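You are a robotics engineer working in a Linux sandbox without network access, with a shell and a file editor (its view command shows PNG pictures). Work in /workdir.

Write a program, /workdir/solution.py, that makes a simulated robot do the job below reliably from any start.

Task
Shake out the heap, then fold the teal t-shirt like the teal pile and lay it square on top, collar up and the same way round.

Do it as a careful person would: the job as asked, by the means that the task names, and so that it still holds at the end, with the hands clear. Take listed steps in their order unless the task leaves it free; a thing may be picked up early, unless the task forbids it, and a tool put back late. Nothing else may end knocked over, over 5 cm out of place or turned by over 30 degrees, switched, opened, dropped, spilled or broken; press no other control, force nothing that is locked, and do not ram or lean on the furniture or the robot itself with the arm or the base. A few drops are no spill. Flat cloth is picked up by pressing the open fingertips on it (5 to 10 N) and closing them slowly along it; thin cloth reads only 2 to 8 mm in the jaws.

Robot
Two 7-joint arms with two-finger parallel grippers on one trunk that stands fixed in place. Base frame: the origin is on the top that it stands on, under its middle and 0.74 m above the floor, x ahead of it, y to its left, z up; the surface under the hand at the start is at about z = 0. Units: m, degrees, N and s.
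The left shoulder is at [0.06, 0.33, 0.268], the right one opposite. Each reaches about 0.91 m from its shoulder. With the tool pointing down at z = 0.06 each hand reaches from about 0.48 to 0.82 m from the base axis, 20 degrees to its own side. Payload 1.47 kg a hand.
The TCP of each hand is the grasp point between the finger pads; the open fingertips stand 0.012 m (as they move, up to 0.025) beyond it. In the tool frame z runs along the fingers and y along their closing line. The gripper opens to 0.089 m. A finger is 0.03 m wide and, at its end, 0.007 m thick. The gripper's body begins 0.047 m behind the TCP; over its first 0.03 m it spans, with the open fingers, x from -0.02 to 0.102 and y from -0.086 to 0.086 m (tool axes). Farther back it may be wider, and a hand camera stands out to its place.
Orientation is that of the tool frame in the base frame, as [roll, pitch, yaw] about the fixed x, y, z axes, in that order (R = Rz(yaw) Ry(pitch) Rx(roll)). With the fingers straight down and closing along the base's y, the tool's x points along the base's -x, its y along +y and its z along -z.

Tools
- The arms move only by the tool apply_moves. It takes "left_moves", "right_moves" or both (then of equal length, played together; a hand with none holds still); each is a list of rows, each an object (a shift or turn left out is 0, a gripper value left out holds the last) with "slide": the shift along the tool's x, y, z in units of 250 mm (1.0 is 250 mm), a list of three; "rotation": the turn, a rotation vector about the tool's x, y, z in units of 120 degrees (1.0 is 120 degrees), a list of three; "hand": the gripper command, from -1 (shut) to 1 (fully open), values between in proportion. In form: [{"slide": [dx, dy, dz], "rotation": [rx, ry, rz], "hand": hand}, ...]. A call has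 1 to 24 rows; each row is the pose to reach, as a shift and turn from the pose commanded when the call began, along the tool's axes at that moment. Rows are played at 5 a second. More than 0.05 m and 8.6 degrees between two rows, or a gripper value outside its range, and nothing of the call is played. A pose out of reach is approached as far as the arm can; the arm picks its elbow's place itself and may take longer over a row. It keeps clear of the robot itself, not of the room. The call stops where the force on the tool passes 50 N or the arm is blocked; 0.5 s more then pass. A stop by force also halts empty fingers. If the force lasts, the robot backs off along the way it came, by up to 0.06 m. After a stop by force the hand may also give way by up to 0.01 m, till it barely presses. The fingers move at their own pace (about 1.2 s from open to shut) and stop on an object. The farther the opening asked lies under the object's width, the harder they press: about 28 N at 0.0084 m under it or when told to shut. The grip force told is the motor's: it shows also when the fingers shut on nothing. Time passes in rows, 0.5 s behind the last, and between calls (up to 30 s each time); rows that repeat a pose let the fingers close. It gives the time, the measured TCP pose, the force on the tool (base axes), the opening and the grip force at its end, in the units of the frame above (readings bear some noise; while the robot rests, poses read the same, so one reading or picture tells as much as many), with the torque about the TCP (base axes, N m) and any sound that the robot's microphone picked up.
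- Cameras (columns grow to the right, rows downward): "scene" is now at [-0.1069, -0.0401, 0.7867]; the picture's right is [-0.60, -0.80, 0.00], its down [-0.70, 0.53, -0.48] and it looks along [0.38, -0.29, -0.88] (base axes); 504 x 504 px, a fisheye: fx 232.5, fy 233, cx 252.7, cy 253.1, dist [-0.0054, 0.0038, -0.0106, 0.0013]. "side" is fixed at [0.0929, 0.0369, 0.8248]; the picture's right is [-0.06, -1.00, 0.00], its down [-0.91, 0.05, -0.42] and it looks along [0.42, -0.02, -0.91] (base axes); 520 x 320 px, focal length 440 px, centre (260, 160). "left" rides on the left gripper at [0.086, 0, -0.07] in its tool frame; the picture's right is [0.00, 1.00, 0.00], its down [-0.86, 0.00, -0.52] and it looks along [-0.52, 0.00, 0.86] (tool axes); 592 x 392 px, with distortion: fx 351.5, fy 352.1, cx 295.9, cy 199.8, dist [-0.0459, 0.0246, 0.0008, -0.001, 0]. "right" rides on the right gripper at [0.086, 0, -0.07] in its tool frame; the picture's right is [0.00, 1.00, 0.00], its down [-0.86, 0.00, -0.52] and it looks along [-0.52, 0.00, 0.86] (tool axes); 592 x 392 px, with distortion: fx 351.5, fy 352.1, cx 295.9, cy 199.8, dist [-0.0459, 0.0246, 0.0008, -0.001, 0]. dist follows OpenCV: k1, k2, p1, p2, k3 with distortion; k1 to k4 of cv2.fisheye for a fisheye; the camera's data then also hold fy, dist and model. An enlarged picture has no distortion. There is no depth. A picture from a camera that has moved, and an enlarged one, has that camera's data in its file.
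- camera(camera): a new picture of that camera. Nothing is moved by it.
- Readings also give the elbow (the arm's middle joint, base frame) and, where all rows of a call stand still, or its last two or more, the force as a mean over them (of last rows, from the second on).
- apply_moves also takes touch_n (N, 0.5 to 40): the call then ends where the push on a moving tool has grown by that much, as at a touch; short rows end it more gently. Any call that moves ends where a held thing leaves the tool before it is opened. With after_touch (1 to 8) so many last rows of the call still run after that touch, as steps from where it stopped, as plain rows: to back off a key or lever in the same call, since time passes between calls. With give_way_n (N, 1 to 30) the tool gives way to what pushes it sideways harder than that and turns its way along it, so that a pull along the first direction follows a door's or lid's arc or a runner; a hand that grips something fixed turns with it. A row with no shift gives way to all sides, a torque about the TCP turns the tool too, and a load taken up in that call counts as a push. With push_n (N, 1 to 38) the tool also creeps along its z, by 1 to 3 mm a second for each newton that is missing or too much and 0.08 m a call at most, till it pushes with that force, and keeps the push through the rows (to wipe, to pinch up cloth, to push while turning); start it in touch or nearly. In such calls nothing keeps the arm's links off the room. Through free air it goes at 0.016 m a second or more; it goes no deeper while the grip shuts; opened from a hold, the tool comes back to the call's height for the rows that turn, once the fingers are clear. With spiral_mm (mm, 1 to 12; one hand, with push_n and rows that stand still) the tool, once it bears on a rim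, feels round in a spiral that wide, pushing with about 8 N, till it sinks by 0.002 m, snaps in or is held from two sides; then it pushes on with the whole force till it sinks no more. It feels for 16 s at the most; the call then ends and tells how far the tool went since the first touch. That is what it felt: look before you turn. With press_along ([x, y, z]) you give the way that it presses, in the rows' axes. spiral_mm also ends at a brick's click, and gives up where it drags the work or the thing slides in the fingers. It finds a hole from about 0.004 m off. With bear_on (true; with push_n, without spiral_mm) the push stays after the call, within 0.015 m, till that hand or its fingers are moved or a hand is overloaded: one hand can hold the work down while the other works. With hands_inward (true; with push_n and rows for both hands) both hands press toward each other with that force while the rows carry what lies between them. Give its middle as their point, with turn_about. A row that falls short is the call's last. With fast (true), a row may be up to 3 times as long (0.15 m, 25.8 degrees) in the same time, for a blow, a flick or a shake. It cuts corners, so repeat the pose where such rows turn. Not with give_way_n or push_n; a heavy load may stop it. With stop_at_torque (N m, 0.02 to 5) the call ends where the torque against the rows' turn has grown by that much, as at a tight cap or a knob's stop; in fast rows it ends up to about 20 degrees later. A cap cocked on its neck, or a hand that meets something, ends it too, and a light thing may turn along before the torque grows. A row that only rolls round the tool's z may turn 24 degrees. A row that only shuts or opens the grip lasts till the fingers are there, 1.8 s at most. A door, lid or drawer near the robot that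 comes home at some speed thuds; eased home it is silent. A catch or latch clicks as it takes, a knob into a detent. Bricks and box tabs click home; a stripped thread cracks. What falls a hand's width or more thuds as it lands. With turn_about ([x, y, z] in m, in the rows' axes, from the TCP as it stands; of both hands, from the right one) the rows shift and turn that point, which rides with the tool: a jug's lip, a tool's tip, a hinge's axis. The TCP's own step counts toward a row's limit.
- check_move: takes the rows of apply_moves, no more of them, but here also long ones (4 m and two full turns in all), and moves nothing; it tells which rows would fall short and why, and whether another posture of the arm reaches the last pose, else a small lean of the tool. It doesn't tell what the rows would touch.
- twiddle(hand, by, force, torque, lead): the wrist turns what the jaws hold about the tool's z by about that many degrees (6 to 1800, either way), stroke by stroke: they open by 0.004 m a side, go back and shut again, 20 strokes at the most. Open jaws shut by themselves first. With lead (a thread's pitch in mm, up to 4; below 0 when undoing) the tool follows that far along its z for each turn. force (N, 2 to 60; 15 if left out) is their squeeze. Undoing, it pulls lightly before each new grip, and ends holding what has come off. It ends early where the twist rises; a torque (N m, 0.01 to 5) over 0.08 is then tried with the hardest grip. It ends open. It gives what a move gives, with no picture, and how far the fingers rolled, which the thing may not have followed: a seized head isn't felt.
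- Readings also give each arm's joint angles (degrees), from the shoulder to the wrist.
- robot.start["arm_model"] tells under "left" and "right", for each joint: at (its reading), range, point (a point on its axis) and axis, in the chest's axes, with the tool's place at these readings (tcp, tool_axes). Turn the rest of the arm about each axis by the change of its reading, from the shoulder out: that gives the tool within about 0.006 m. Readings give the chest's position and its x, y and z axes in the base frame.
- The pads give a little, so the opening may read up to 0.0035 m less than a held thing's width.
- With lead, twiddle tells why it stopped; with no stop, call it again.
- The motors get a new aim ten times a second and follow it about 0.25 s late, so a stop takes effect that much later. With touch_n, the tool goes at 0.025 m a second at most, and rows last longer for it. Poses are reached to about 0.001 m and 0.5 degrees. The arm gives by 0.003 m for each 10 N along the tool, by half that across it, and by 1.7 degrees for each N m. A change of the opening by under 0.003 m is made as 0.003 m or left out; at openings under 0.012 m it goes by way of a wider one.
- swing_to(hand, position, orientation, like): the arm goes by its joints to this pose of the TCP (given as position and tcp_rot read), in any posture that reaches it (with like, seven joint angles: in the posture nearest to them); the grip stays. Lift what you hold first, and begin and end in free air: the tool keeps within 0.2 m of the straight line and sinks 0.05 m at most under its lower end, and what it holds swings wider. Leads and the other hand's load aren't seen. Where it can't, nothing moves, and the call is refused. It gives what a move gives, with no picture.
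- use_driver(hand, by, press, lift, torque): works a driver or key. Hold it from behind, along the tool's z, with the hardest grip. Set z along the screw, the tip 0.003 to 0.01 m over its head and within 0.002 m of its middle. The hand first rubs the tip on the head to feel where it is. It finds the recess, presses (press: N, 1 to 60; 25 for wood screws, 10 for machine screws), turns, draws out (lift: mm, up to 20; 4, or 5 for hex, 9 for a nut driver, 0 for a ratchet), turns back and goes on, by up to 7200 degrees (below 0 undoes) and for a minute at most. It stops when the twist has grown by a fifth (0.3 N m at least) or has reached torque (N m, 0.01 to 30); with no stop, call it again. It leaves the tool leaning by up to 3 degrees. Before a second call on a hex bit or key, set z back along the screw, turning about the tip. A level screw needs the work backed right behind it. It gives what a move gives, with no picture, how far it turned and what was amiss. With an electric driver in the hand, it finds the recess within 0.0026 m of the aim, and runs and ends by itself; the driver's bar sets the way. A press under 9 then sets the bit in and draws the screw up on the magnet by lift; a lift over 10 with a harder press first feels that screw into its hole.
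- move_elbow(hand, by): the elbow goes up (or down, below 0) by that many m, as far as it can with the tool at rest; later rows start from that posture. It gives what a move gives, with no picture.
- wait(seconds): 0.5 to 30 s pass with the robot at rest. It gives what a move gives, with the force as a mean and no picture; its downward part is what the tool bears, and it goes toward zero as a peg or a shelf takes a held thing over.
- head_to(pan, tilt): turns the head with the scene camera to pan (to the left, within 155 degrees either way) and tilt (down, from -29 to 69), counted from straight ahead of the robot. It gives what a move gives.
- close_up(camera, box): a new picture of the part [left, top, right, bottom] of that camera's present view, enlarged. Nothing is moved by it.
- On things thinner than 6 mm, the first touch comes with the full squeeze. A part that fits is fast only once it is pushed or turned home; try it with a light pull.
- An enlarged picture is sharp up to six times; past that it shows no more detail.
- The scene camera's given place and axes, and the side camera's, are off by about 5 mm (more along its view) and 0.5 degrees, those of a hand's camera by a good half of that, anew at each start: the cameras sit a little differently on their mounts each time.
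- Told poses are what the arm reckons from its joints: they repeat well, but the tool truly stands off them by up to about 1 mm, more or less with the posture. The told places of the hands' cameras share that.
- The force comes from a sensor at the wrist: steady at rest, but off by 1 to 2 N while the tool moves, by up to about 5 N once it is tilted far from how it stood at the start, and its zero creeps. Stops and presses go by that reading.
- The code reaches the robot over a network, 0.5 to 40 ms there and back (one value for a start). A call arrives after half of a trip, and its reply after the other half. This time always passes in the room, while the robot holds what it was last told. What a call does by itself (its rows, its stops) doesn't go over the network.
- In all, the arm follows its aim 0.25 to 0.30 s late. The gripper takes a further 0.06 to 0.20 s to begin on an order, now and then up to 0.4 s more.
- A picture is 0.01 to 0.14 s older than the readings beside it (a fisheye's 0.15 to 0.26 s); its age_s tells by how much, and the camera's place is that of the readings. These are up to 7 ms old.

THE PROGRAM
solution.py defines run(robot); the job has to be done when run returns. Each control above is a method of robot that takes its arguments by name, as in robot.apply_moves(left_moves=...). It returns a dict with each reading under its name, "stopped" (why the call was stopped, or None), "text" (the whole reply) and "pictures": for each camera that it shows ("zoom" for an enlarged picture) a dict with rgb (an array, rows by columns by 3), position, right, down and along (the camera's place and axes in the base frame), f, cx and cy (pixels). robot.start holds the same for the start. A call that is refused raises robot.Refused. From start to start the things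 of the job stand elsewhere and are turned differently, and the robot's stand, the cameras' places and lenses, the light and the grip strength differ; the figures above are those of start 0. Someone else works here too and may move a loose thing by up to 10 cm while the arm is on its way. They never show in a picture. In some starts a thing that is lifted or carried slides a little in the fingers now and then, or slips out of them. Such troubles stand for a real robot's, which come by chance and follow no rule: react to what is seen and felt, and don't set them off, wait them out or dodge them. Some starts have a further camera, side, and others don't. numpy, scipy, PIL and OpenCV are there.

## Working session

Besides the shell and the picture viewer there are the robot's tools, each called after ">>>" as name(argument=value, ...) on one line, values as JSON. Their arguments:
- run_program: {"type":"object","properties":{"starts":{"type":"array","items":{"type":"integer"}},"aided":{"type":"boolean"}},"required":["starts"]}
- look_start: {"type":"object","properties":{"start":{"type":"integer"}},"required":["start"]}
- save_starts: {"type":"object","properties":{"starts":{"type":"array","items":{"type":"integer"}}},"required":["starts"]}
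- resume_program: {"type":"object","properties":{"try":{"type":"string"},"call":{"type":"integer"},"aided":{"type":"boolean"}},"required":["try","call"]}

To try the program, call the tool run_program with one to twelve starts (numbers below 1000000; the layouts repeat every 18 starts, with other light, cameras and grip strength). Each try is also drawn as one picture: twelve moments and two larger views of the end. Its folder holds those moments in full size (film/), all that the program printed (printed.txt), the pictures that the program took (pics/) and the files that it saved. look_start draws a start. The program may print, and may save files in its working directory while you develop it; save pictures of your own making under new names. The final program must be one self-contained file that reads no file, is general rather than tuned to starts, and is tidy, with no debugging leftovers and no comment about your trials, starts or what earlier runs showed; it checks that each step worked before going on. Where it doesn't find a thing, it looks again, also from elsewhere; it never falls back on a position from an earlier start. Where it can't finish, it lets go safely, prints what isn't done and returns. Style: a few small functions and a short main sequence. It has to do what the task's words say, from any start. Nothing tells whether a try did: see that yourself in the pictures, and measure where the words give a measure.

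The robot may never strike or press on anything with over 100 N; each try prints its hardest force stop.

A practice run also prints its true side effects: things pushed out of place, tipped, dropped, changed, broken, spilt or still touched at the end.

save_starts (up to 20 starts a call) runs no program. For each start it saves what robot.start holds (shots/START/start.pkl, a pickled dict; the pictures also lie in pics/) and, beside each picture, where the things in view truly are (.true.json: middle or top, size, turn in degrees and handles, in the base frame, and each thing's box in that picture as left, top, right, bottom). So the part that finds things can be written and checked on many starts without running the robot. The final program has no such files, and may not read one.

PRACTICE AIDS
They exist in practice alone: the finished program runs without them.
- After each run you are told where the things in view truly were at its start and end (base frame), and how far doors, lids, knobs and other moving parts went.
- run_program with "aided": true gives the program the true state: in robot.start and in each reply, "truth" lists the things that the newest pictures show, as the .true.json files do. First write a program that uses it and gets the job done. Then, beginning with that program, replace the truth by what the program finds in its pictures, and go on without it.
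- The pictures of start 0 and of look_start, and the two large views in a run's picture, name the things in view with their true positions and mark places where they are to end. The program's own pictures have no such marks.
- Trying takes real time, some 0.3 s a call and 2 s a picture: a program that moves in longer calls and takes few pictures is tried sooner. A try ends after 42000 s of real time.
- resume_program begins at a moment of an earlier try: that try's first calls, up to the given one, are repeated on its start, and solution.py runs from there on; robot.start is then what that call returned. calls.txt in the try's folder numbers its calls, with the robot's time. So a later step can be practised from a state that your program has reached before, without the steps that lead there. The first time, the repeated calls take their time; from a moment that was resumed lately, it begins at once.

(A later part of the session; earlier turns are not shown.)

View /workdir/tmp/v.png

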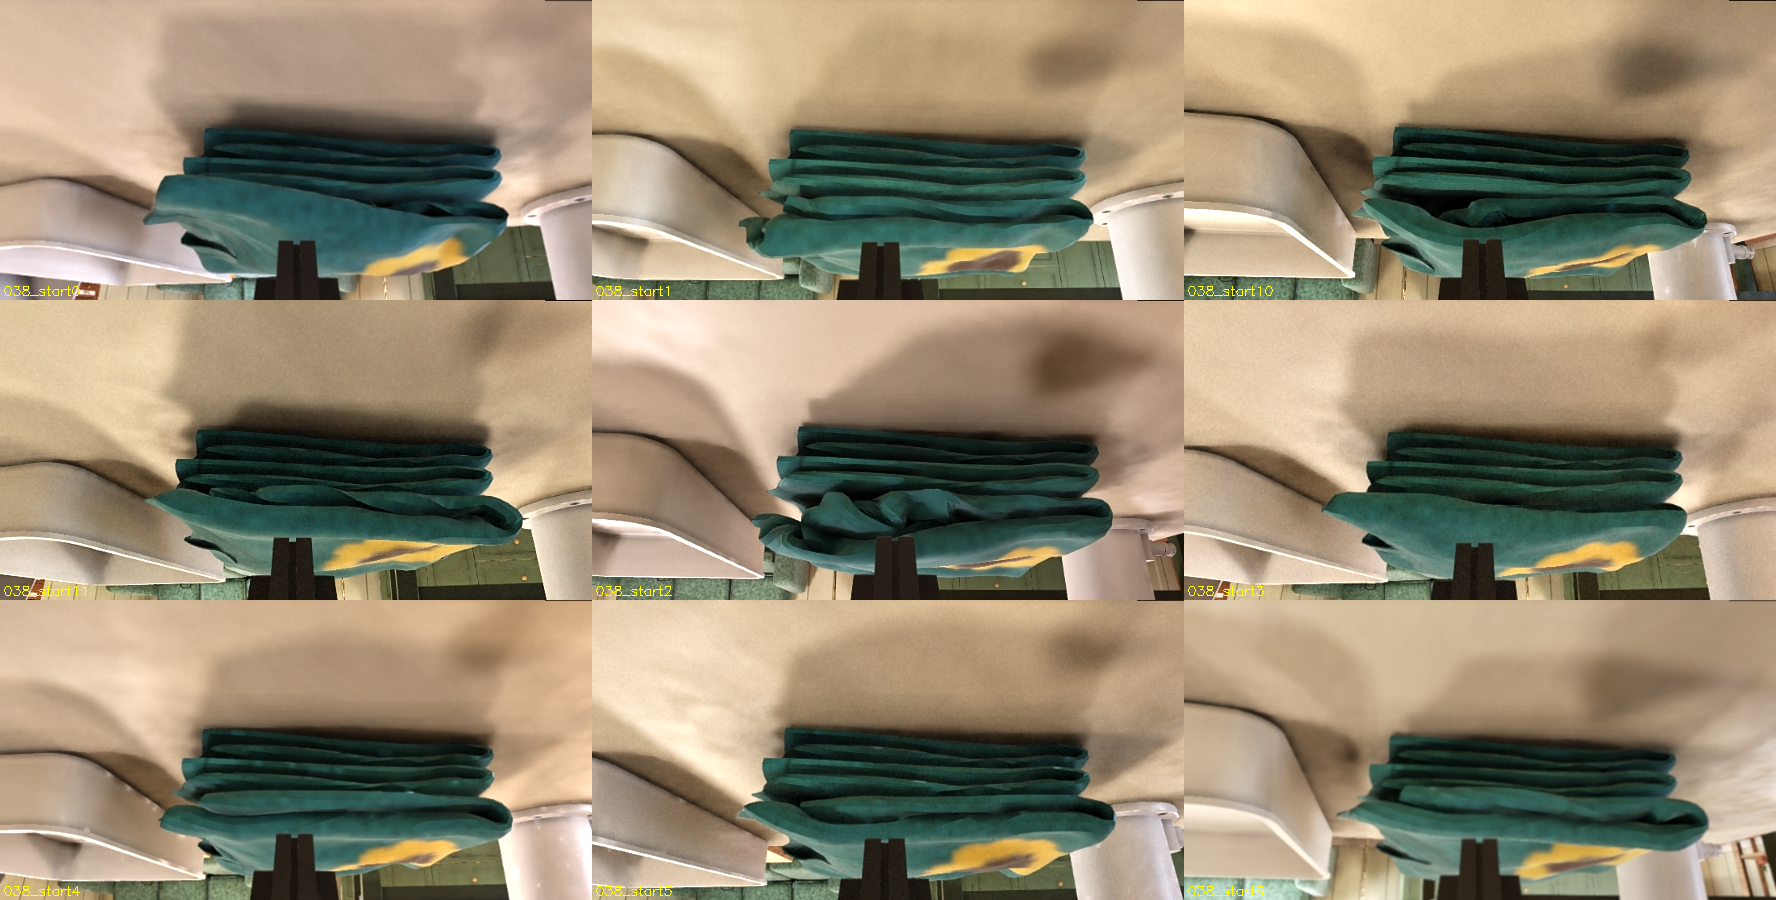

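```bash
cd /workdir && cmp solution.py tmp/solution_039.py && echo same && wc -l solution.py && ls && ls dev
```

```text
same
806 solution.py
dev
pics
runs
shots
solution.py
start0
tmp
base.py
build.sh
dbg.py
e1.py
e2.py
e3.py
e4.py
e5.py
e6.py
fake.py
head.py
look.py
mkvar.py
motion.py
move.py
pat.py
res1.py
see.py
sheet.py
show.py
smoke.py
steps.py
t1.py
t10.py
t11.py
t12.py
t13.py
t14.py
t15.py
t16.py
t2.py
t20.py
t21.py
t22.py
t23.py
t24.py
t25.py
t26.py
t27.py
t28.py
t29.py
t3.py
t30.py
t31.py
t32.py
t33.py
t34.py
t35.py
t36.py
t37.py
t38.py
t39.py
t4.py
t40.py
t41.py
t42.py
t5.py
t6.py
t7.py
t8.py
t9.py
tops.py
var.py
vis.py
wrap.py
```

```bash
cd /workdir && sed -n 1,420p solution.py
```

```text
"""Shake out the teal t-shirt, fold it like the teal pile and lay it on top of that pile.

The heap is taken by its outermost ends, shaken and laid down, which frees the hem. By the hem the shirt is
shaken again and laid flat, face up. Both sides are tucked under, and the strip is lifted by its middle,
so that it hangs folded in two, and laid on the pile. Every step starts from a fresh look at the shirt.
"""
import math

import cv2
import numpy as np
from scipy.spatial.transform import Rotation as Rot

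HANDS = ('left', 'right')
SIDE = {'left': 1, 'right': -1}
SHOULDER = {'left': np.array([0.06, 0.33, 0.268]), 'right': np.array([0.06, -0.33, 0.268])}
PARK = {'left': np.array([0.33, 0.42, 0.30]), 'right': np.array([0.33, -0.54, 0.30])}       # out of the head's sight
READY = {'left': np.array([0.36, 0.17, 0.27]), 'right': np.array([0.40, -0.40, 0.27])}      # free air to turn the wrists in
FAST = 0.62          # m a second, for empty hands
OPEN = 0.089         # widest opening of the jaws
TIP = 0.024          # fingertips beyond the TCP while the jaws are less than half open
THIN, THICK = 0.001, 0.0052       # least opening of jaws that hold any cloth, and of those that hold a tucked side as well
SPLAY = 6            # degrees by which hands that work close together lean apart, to keep the wrists clear
LIE = 30             # heading at which the flat shirt has its neck in reach of the left hand, its hem of the right


class Trouble(Exception):
    """A step did not come out as it should."""


def unit(v):
    v = np.asarray(v, float)
    return v / max(np.linalg.norm(v), 1e-9)


def heading(v):
    return np.degrees(np.arctan2(v[1], v[0]))


def way(angle):
    return np.array([np.cos(np.radians(angle)), np.sin(np.radians(angle))])


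def at(xy, z):
    return np.array([xy[0], xy[1], z], float)


# ---------------------------------------------------------------- moving

def needed_lean(hand, p, tilt):
    """By how much more the fingers must lean from or toward the shoulder (degrees, as a level vector) for easy reach."""
    d = p - SHOULDER[hand]
    extra = np.outer(np.arange(1, 340) // 2 * 0.5 * (-1) ** np.arange(339), unit(d[:2]))
    lean = np.radians(tilt + extra)
    angle = np.linalg.norm(lean, axis=1)
    fingers = np.c_[lean * np.sinc(angle / np.pi)[:, None], -np.cos(angle)]
    flange = d - 0.247 * fingers
    along = (flange * fingers).sum(1)
    aside = flange - along[:, None] * fingers
    wrist = flange - 0.076 * aside / np.linalg.norm(aside, axis=1)[:, None]
    span = np.linalg.norm(wrist, axis=1)
    fault = np.maximum(abs(span - 0.4) - 0.235, 0) + np.maximum(0.12 - wrist[:, :2] @ unit(d[:2]), 0)
    return extra[np.argmin(fault)]


def tool_rotation(hand, pose):
    """pose: x, y, z, yaw, tilt x, tilt y. At yaw 0 the fingers close along y and the camera is on the robot's side."""
    lean = pose[4:6] + needed_lean(hand, pose[:3], pose[4:6])
    return Rot.from_rotvec([lean[1], -lean[0], 0], degrees=True) * Rot.from_euler('yz', [180, pose[3]], degrees=True)


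def yaw_at(hand, xy, wrist):
    """The yaw that the hand has at xy with its last joint at the angle wrist."""
    return wrist + heading(xy[:2] - SHOULDER[hand][:2]) + 180 * SIDE[hand]


def to(p=None, yaw=None, tilt=None, grip=None):
    """A waypoint; what is left out stays as it is."""
    return p, yaw, tilt, grip


class Arms:
    """Moves both hands along waypoints given in the base frame."""

    def __init__(self, robot):
        self.robot = robot
        self.reply = robot.start
        self.pose = {h: np.r_[self.position(h), (self.reply[h + '_tcp_rot'][2] + 360) % 360 - 180, 0, 0] for h in HANDS}

    def position(self, hand):
        return np.array(self.reply[hand + '_position'], float)

    def rotation(self, hand):
        return Rot.from_euler('xyz', self.reply[hand + '_tcp_rot'], degrees=True)

    def opening(self, hand):
        return self.reply[hand + '_gripper_width']

    def holds(self, hand):
        return THIN < self.opening(hand) < 0.02

    def rows(self, hand, steps):
        p0, back = self.position(hand), self.rotation(hand).inv()
        rows = []
        for pose, grip in steps:
            row = {'slide': (back.apply(pose[:3] - p0) / 0.25).tolist(),
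                   'rotation': ((back * tool_rotation(hand, pose)).as_rotvec(degrees=True) / 120).tolist()}
            if grip is not None:
                row['hand'] = float(np.clip(2 * grip / OPEN - 1, -1, 1))
            rows.append(row)
        return rows

    def play(self, steps, **options):
        """steps: for each hand a list of (pose, grip), one a row."""
        while steps:
            count = min(24, len(next(iter(steps.values()))))
            for h, todo in steps.items():
                back = self.rotation(h).inv()
                far = [k for k, (pose, _) in enumerate(todo[:count]) if (back * tool_rotation(h, pose)).magnitude() > 2.0]
                count = max(1, min([count] + far))
            self.reply = self.robot.apply_moves(**{h + '_moves': self.rows(h, s[:count]) for h, s in steps.items()}, **options)
            for h in steps:
                self.pose[h] = steps[h][count - 1][0].copy()
            short = [line for line in self.reply['text'].splitlines() if 'out of reach' in line]
            miss = max(np.linalg.norm(self.position(h) - self.pose[h][:3]) for h in steps)
            if self.reply['stopped'] or (short and miss > 0.01):
                for h in steps:
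                    self.settle(h)
                if 'touch_n' in options:
                    return
                raise Trouble(self.reply['stopped'] or short[0])
            steps = {h: s[count:] for h, s in steps.items() if s[count:]}

    def settle(self, hand):
        """Take the measured pose as the planned one."""
        rot, pose = self.rotation(hand), self.pose[hand]
        fingers = rot.apply([0, 0, 1])
        lean = unit(fingers[:2]) * np.degrees(np.arccos(np.clip(-fingers[2], -1, 1)))
        upright = Rot.from_rotvec([-lean[1], lean[0], 0], degrees=True) * rot
        yaw = heading(upright.apply([-1, 0, 0]))
        p = self.position(hand)
        self.pose[hand] = np.r_[p, pose[3] + (yaw - pose[3] + 180) % 360 - 180, lean]

    def swing(self, hand, p, yaw):
        """Go by the joints to the plain posture, elbow up, with the hand at p and turned as near to yaw as the wrist allows."""
        side, reach = SIDE[hand], heading(p - SHOULDER[hand])
        wrist = np.clip(yaw - yaw_at(hand, p, 0), -165, 165)
        pose = np.r_[p, yaw_at(hand, p, wrist), 0, 0]
        self.reply = self.robot.swing_to(hand=hand, position=p.tolist(), like=[-side * reach, -25, 0, 140, 0, 65, float(side * wrist)],
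                                         orientation=tool_rotation(hand, pose).as_euler('xyz', degrees=True).tolist())
        self.pose[hand] = pose

    def move(self, speed=0.22, ease=0, touch=None, **ways):
        """From waypoint to waypoint, the hands together, at about that many m a second.

        With ease (seconds) the hands gather and lose speed gradually and pass through the waypoints.
        With touch they stop short where they meet with that many N."""
        ways = {h: w if isinstance(w, list) else [w] for h, w in ways.items()}
        options = {'touch_n': touch} if touch else {'fast': True} if speed > 0.24 else {}
        turn = np.clip(speed * 34, 7.2, 22)
        poses = {h: [self.pose[h]] for h in ways}
        grips = {h: [None] for h in ways}
        for h in ways:
            for p, yaw, tilt, grip in ways[h]:
                last = poses[h][-1]
                goal = np.r_[last[:3] if p is None else p, last[3] if yaw is None else yaw, last[4:] if tilt is None else tilt]
                poses[h] += list(np.linspace(last, goal, 13)[1:])
                grips[h] += [grip] * 12
        cost = 1e-6
        for h in ways:
            poses[h] = np.array(poses[h])
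            rots = Rot.concatenate([tool_rotation(h, q) for q in poses[h]])
            cost = np.maximum(cost, np.degrees((rots[:-1].inv() * rots[1:]).magnitude()) / turn)
            cost = np.maximum(cost, np.linalg.norm(np.diff(poses[h][:, :3], axis=0), axis=1) * 5 / speed)
        total = np.r_[0, np.cumsum(cost)]
        if ease:
            pace = np.cumsum(np.convolve(np.ones(int(np.ceil(total[-1]))), np.ones(int(ease * 5))))
            marks = pace / pace[-1] * total[-1]
        else:
            marks = np.concatenate([np.linspace(a, b, max(1, int(np.ceil(b - a - 1e-3))) + 1)[1:]
                                    for a, b in zip(total[:-1:12], total[12::12])])
        places = np.interp(marks, total, np.arange(len(total)))
        self.play({h: [(np.array([np.interp(k, np.arange(len(total)), column) for column in poses[h].T]), grips[h][int(np.ceil(k - 1e-6))])
                       for k in places] for h in ways}, **options)

    def park(self, hands=HANDS):
        self.move(FAST, **{h: [to(at(self.pose[h], max(0.16, self.pose[h][2]))), to(PARK[h], tilt=(0, 0))] for h in hands})

    def best_yaw(self, hand, closing, stations, camera=None):
        """A yaw whose jaws close along the heading closing and that suits the wrist at all stations (place, turn)."""
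        def cost(yaw):
            wrist = max(abs(yaw + turn - yaw_at(hand, xy, 0)) for xy, turn in stations)
            wrong_side = camera is not None and way(yaw + 180) @ camera < 0
            return 0.3 * abs(yaw - self.pose[hand][3]) + wrist + 20 * max(wrist - 155, 0) + 5000 * wrong_side
        return min((closing - 90 + 180 * k for k in range(-4, 5)), key=cost)

    def together(self, half, path, wrists=None, splay=0, grip=None, **pace):
        """Move the hands as a pair along path: (middle, height, heading from right hand to left[, tilt]).

        They stay half from the middle and turn with the heading, or else keep the given wrist angles."""
        start = (heading(self.pose['left'] - self.pose['right']) + 90) % 360 - 90
        ways = {h: [] for h in HANDS}
        for middle, z, across, *tilt in path:
            for h in HANDS:
                p = at(middle + SIDE[h] * half * way(across), z)
                yaw = yaw_at(h, p, wrists[h]) if wrists else self.pose[h][3] + across - start
                ways[h].append(to(p, yaw, tilt[0] - SIDE[h] * splay * way(across) if tilt else None, grip))
        self.move(**pace, **ways)

    def carry(self, *route, **options):
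        self.together(*route, **options)
        self.check_hold()

    def half(self):
        return np.linalg.norm(self.pose['left'][:2] - self.pose['right'][:2]) / 2

    def press(self, openings, force):
        """Bear down with both hands while their fingers go through these openings."""
        self.play({h: [(self.pose[h], w) for w in openings] for h in HANDS}, push_n=force)
        for h in HANDS:
            self.pose[h][2] = self.position(h)[2]

    def jerk(self, shifts):
        """Quick moves of both hands, ahead and up from where they are."""
        self.play({h: [(self.pose[h] + [x, 0, z, 0, 0, 0], None) for x, z in shifts] for h in HANDS}, fast=True)

    def shake(self):
        self.jerk([(0.05, -0.08), (-0.03, 0)] * 2 + [(0, 0)])
        self.check_hold()

    def check_hold(self):
        if not all(self.holds(h) for h in HANDS):
            raise Trouble('the shirt has slipped out of a hand')

    def release(self, opening=0.03):
        self.move(**{h: [to(grip=opening), to(self.pose[h][:3] + [0, 0, 0.04])] for h in HANDS})


# ---------------------------------------------------------------- seeing

CELL = 0.002         # pictures are laid out on a level grid of such cells
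GRID = np.array([0.08, -0.62]) + CELL * np.indices((390, 580)).transpose(1, 2, 0)
FLAT = 0.004         # height of cloth that lies flat on the table


def project(picture, points):
    """Pixels at which points of the base frame show."""
    x, y, z = ((points - picture['position']) @ np.array(picture[axis]) for axis in ('right', 'down', 'along'))
    x, y = x / np.maximum(z, 1e-3), y / np.maximum(z, 1e-3)
    if picture.get('dist') is not None:
        k1, k2, p1, p2, k3 = picture['dist']
        r = np.minimum(x * x + y * y, 1.5)
        radial = 1 + r * (k1 + r * (k2 + r * k3))
        x, y = x * (radial + 2 * p1 * y + 2 * p2 * x) + p2 * r, y * (radial + 2 * p2 * x + 2 * p1 * y) + p1 * r
    return np.stack([picture['f'] * x + picture['cx'], picture.get('fy', picture['f']) * y + picture['cy']], -1)


def grown(mask, by):
    return cv2.distanceTransform((~mask).astype(np.uint8), cv2.DIST_L2, 5) * CELL <= by


def around(xy, radius):
    return ((GRID - xy) ** 2).sum(-1) < radius ** 2


class View:
    """The upper share of a picture as it lies on the level plane at height z."""

    def __init__(self, picture, z=FLAT, share=1.0):
        rgb = cv2.GaussianBlur(picture['rgb'][:int(share * len(picture['rgb']))].astype(np.float32), (0, 0), 0.8)
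        pixels = project(picture, np.dstack([GRID, np.full(GRID.shape[:2], z)])).astype(np.float32)
        self.rgb = cv2.remap(rgb, pixels, None, cv2.INTER_LINEAR)
        self.seen = ((pixels > 1) & (pixels < np.array(rgb.shape[1::-1]) - 2)).all(-1)
        r, g, b = np.moveaxis(self.rgb, -1, 0)
        self.teal = (g > 1.22 * r + 2) & (g > 0.7 * b)
        self.yellow = (g > 1.8 * b + 10) & (r > 0.95 * g) & (r < 1.55 * g)

    def garments(self, without=False):
        """The pieces of teal cloth in view, the largest first."""
        cloth = ((self.teal | self.yellow) & ~np.array(without)).astype(np.uint8)
        cloth = cv2.morphologyEx(cv2.medianBlur(cloth, 3), cv2.MORPH_CLOSE, np.ones((5, 5)))
        contours = sorted(cv2.findContours(cloth, cv2.RETR_EXTERNAL, cv2.CHAIN_APPROX_NONE)[0], key=cv2.contourArea, reverse=True)
        found = [Garment(self, c) for c in contours if cv2.contourArea(c) * CELL ** 2 > 0.012]
        return [g for g in found if self.teal[g.mask].mean() > 0.5]


def motif_of(yellow):
    """Middle and area of the print whose yellow cells are given."""
    points = GRID[cv2.medianBlur(yellow.astype(np.uint8), 3) > 0].astype(np.float32)
    if len(points) > 50:
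        points = points[np.linalg.norm(points - np.median(points, 0), axis=1) < 0.08]
    if len(points) <= 50:
        return None, 0.0
    moments = cv2.moments(cv2.convexHull(points / CELL))
    return np.array([moments['m10'], moments['m01']]) / max(moments['m00'], 1) * CELL, moments['m00'] * CELL ** 2


class Garment:
    """A piece of cloth in a view: its outline, its middle, and its print as far as that shows."""

    def __init__(self, view, contour):
        self.view = view
        self.mask = cv2.drawContours(np.zeros(view.teal.shape, np.uint8), [contour], 0, 1, -1) > 0
        self.outline = GRID[contour[:, 0, 1], contour[:, 0, 0]]
        self.middle, self.area = GRID[self.mask].mean(0), self.mask.sum() * CELL ** 2
        self.motif, self.motif_area = motif_of(view.yellow & self.mask)

    def box(self):
        """Middle, sides and heading of the first side of the smallest rectangle round it."""
        return cv2.minAreaRect(self.outline.astype(np.float32))

    def ends(self, direction=None):
        """Two spots just inside its outermost ends, in that direction or else on its longest diameter."""
        hull = cv2.convexHull(self.outline.astype(np.float32))[:, 0]
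        between = hull[:, None] - hull
        spans = np.linalg.norm(between, axis=2) if direction is None else between @ direction
        tips = hull[list(divmod(spans.argmax(), len(hull)))]
        return [tip + 0.023 * unit(GRID[self.mask & around(tip, 0.03)].mean(0) - tip) for tip in tips]

    def pairs(self):
        """The pairs among its two ends and the corner that stands out most between them, the shortest first."""
        first, last = self.ends()
        aside = way(heading(last - first) + 90)
        corner = max(self.ends(aside), key=lambda spot: abs((spot - first) @ aside))
        return sorted([(first, last), (first, corner), (last, corner)], key=lambda pair: math.dist(*pair))


class Body:
    """Hem and sides of a shirt that lies open, neck toward the heading angle; u runs to the neck and v to the left."""

    def __init__(self, outline, angle):
        for _ in range(3):
            self.along, self.across = way(angle), way(angle + 90)
            u, v = outline @ self.along, outline @ self.across
            lower = (u > u.min() + 0.05) & (u < u.min() + 0.55 * np.ptp(u))
            middle, half = (v[lower].max() + v[lower].min()) / 2, np.ptp(v[lower]) / 2
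            hem = (u < u.mean()) & (abs(v - middle) < half - 0.035)
            edges = [(v[hem], u[hem])] + [(u[lower & (side * (v - middle) > 0)], v[lower & (side * (v - middle) > 0)]) for side in (1, -1)]
            if min(len(a) for a, _ in edges) < 20:
                self.fault = np.inf
                return
            lines = [np.polyfit(a, b, 1) for a, b in edges]
            angle += np.degrees(np.arctan(lines[1][0] + lines[2][0])) / 2
        self.hem, self.sides = lines[0], {1: lines[1], -1: lines[2]}
        self.u, self.v, self.length = u, v, np.ptp(u)
        self.width = np.linalg.norm(self.corner(1) - self.corner(-1))
        self.fault = (np.mean([np.std(b - np.polyval(line, a)) for (a, b), line in zip(edges, lines)])
                      + 0.01 * abs(lines[0][0]) + 0.01 * abs(lines[1][0] - lines[2][0]))

    def point(self, u, v):
        return u * self.along + v * self.across

    def peak(self, points, near):
        """The corner of the collar: where the cloth goes farthest toward the neck, about in line with near."""
        points = points[abs((points - near) @ self.across) < 0.025]
        if not len(points):
            raise Trouble('the collar is not to be seen')
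        return points[points @ self.along > (points @ self.along).max() - 0.004].mean(0)

    def collar(self, shirt):
        """The left and the right corner of the collar."""
        return [self.peak(shirt.outline, shirt.motif + side * 0.05 * self.across) for side in (1, -1)]

    def middle_at(self, u):
        v = self.v[abs(self.u - u) < 0.015]
        return self.point(u, (v.max() + v.min()) / 2)

    def corner(self, side):
        (a, b), (c, d) = self.hem, self.sides[side]
        u = (a * d + b) / (1 - a * c)
        return self.point(u, c * u + d)


def camera_error(reply, hand, pictures):
    """How far the hand's camera sits off its told place (in its own axes), by where the open fingers show.

    The last picture belongs to reply; the others, of other backgrounds, help to tell the fingers from dark things."""
    picture = pictures[-1]
    bright = cv2.GaussianBlur(np.max([p['rgb'].max(2) for p in pictures], 0).astype(np.float32), (0, 0), 1)
    dark = np.clip(3 - bright / (np.percentile(bright, 3) + 1), -1, 1).astype(np.float32)
    tool = Rot.from_euler('xyz', reply[hand + '_tcp_rot'], degrees=True)
    half = reply[hand + '_gripper_width'] / 2
    slopes, shifts = [], []
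    for side in (1, -1):
        finger = reply[hand + '_position'] + tool.apply(
            [(x, side * (half + y), z) for x in (0.015, -0.015) for y in (0, 0.008) for z in (0.012, -0.02)])
        pixels = project(picture, finger)
        shape = cv2.fillConvexPoly(np.zeros_like(dark), cv2.convexHull(np.round(pixels).astype(np.int32)), 1)
        shape = 2 * shape - cv2.dilate(shape, np.ones((13, 13)))
        u, v = np.round(pixels[0]).astype(int)
        score = cv2.matchTemplate(dark[v - 38:v + 93, u - 68:u + 68], shape[v - 10:v + 65, u - 40:u + 40], cv2.TM_CCORR)
        shifts += list(np.array(cv2.minMaxLoc(score)[3]) - 28)
        slopes += list((project(picture, finger[0] - 0.001 * camera_axes(picture)) - pixels[0]).T / 0.001)
    error, misfit = np.linalg.lstsq(np.array(slopes), np.array(shifts, float), rcond=None)[:2]
    return error if misfit.sum() < 16 else np.zeros(3)


def camera_axes(picture):
    return np.array([picture[axis] for axis in ('right', 'down', 'along')])


def find_body(garment, pile):
    """The best fit of hem and sides, or None where the shirt lies open neither in its width nor in its length."""
    fits = [b for b in (Body(garment.outline, angle) for angle in range(0, 360, 15)) if b.fault < 0.008]
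    fits = [b for b in fits if 0.75 < b.width / pile.width < 2.1 and (b.width > 1.55 * pile.width or b.length > 1.75 * pile.length)]
    if garment.motif is not None:
        fits = [b for b in fits if (garment.motif - b.corner(1)) @ b.along > max(0.52 * b.length, 0.85 * pile.length)]
    return min(fits, key=lambda b: b.fault, default=None)


def offset(view, guide, spot, radius):
    """The shift from where the guide view has the cloth round spot to where this view has it, and how well they then agree."""
    near = view.seen & around(spot, radius)
    if near.sum() * CELL ** 2 < radius ** 2:
        return np.zeros(2), 0.0
    j, i, wide, high = cv2.boundingRect(near.astype(np.uint8))
    span = 18
    patch = (near * (2.0 * view.teal - 1)).astype(np.float32)[i:i + high, j:j + wide]
    field = np.pad(2.0 * guide.teal - 1, span).astype(np.float32)[i:i + high + 2 * span, j:j + wide + 2 * span]
    shifts = (span - np.indices((2 * span + 1,) * 2).reshape(2, -1).T) * CELL
    score = cv2.matchTemplate(field, patch, cv2.TM_CCORR).ravel() / near.sum() - 0.3 * np.linalg.norm(shifts, axis=1)
```

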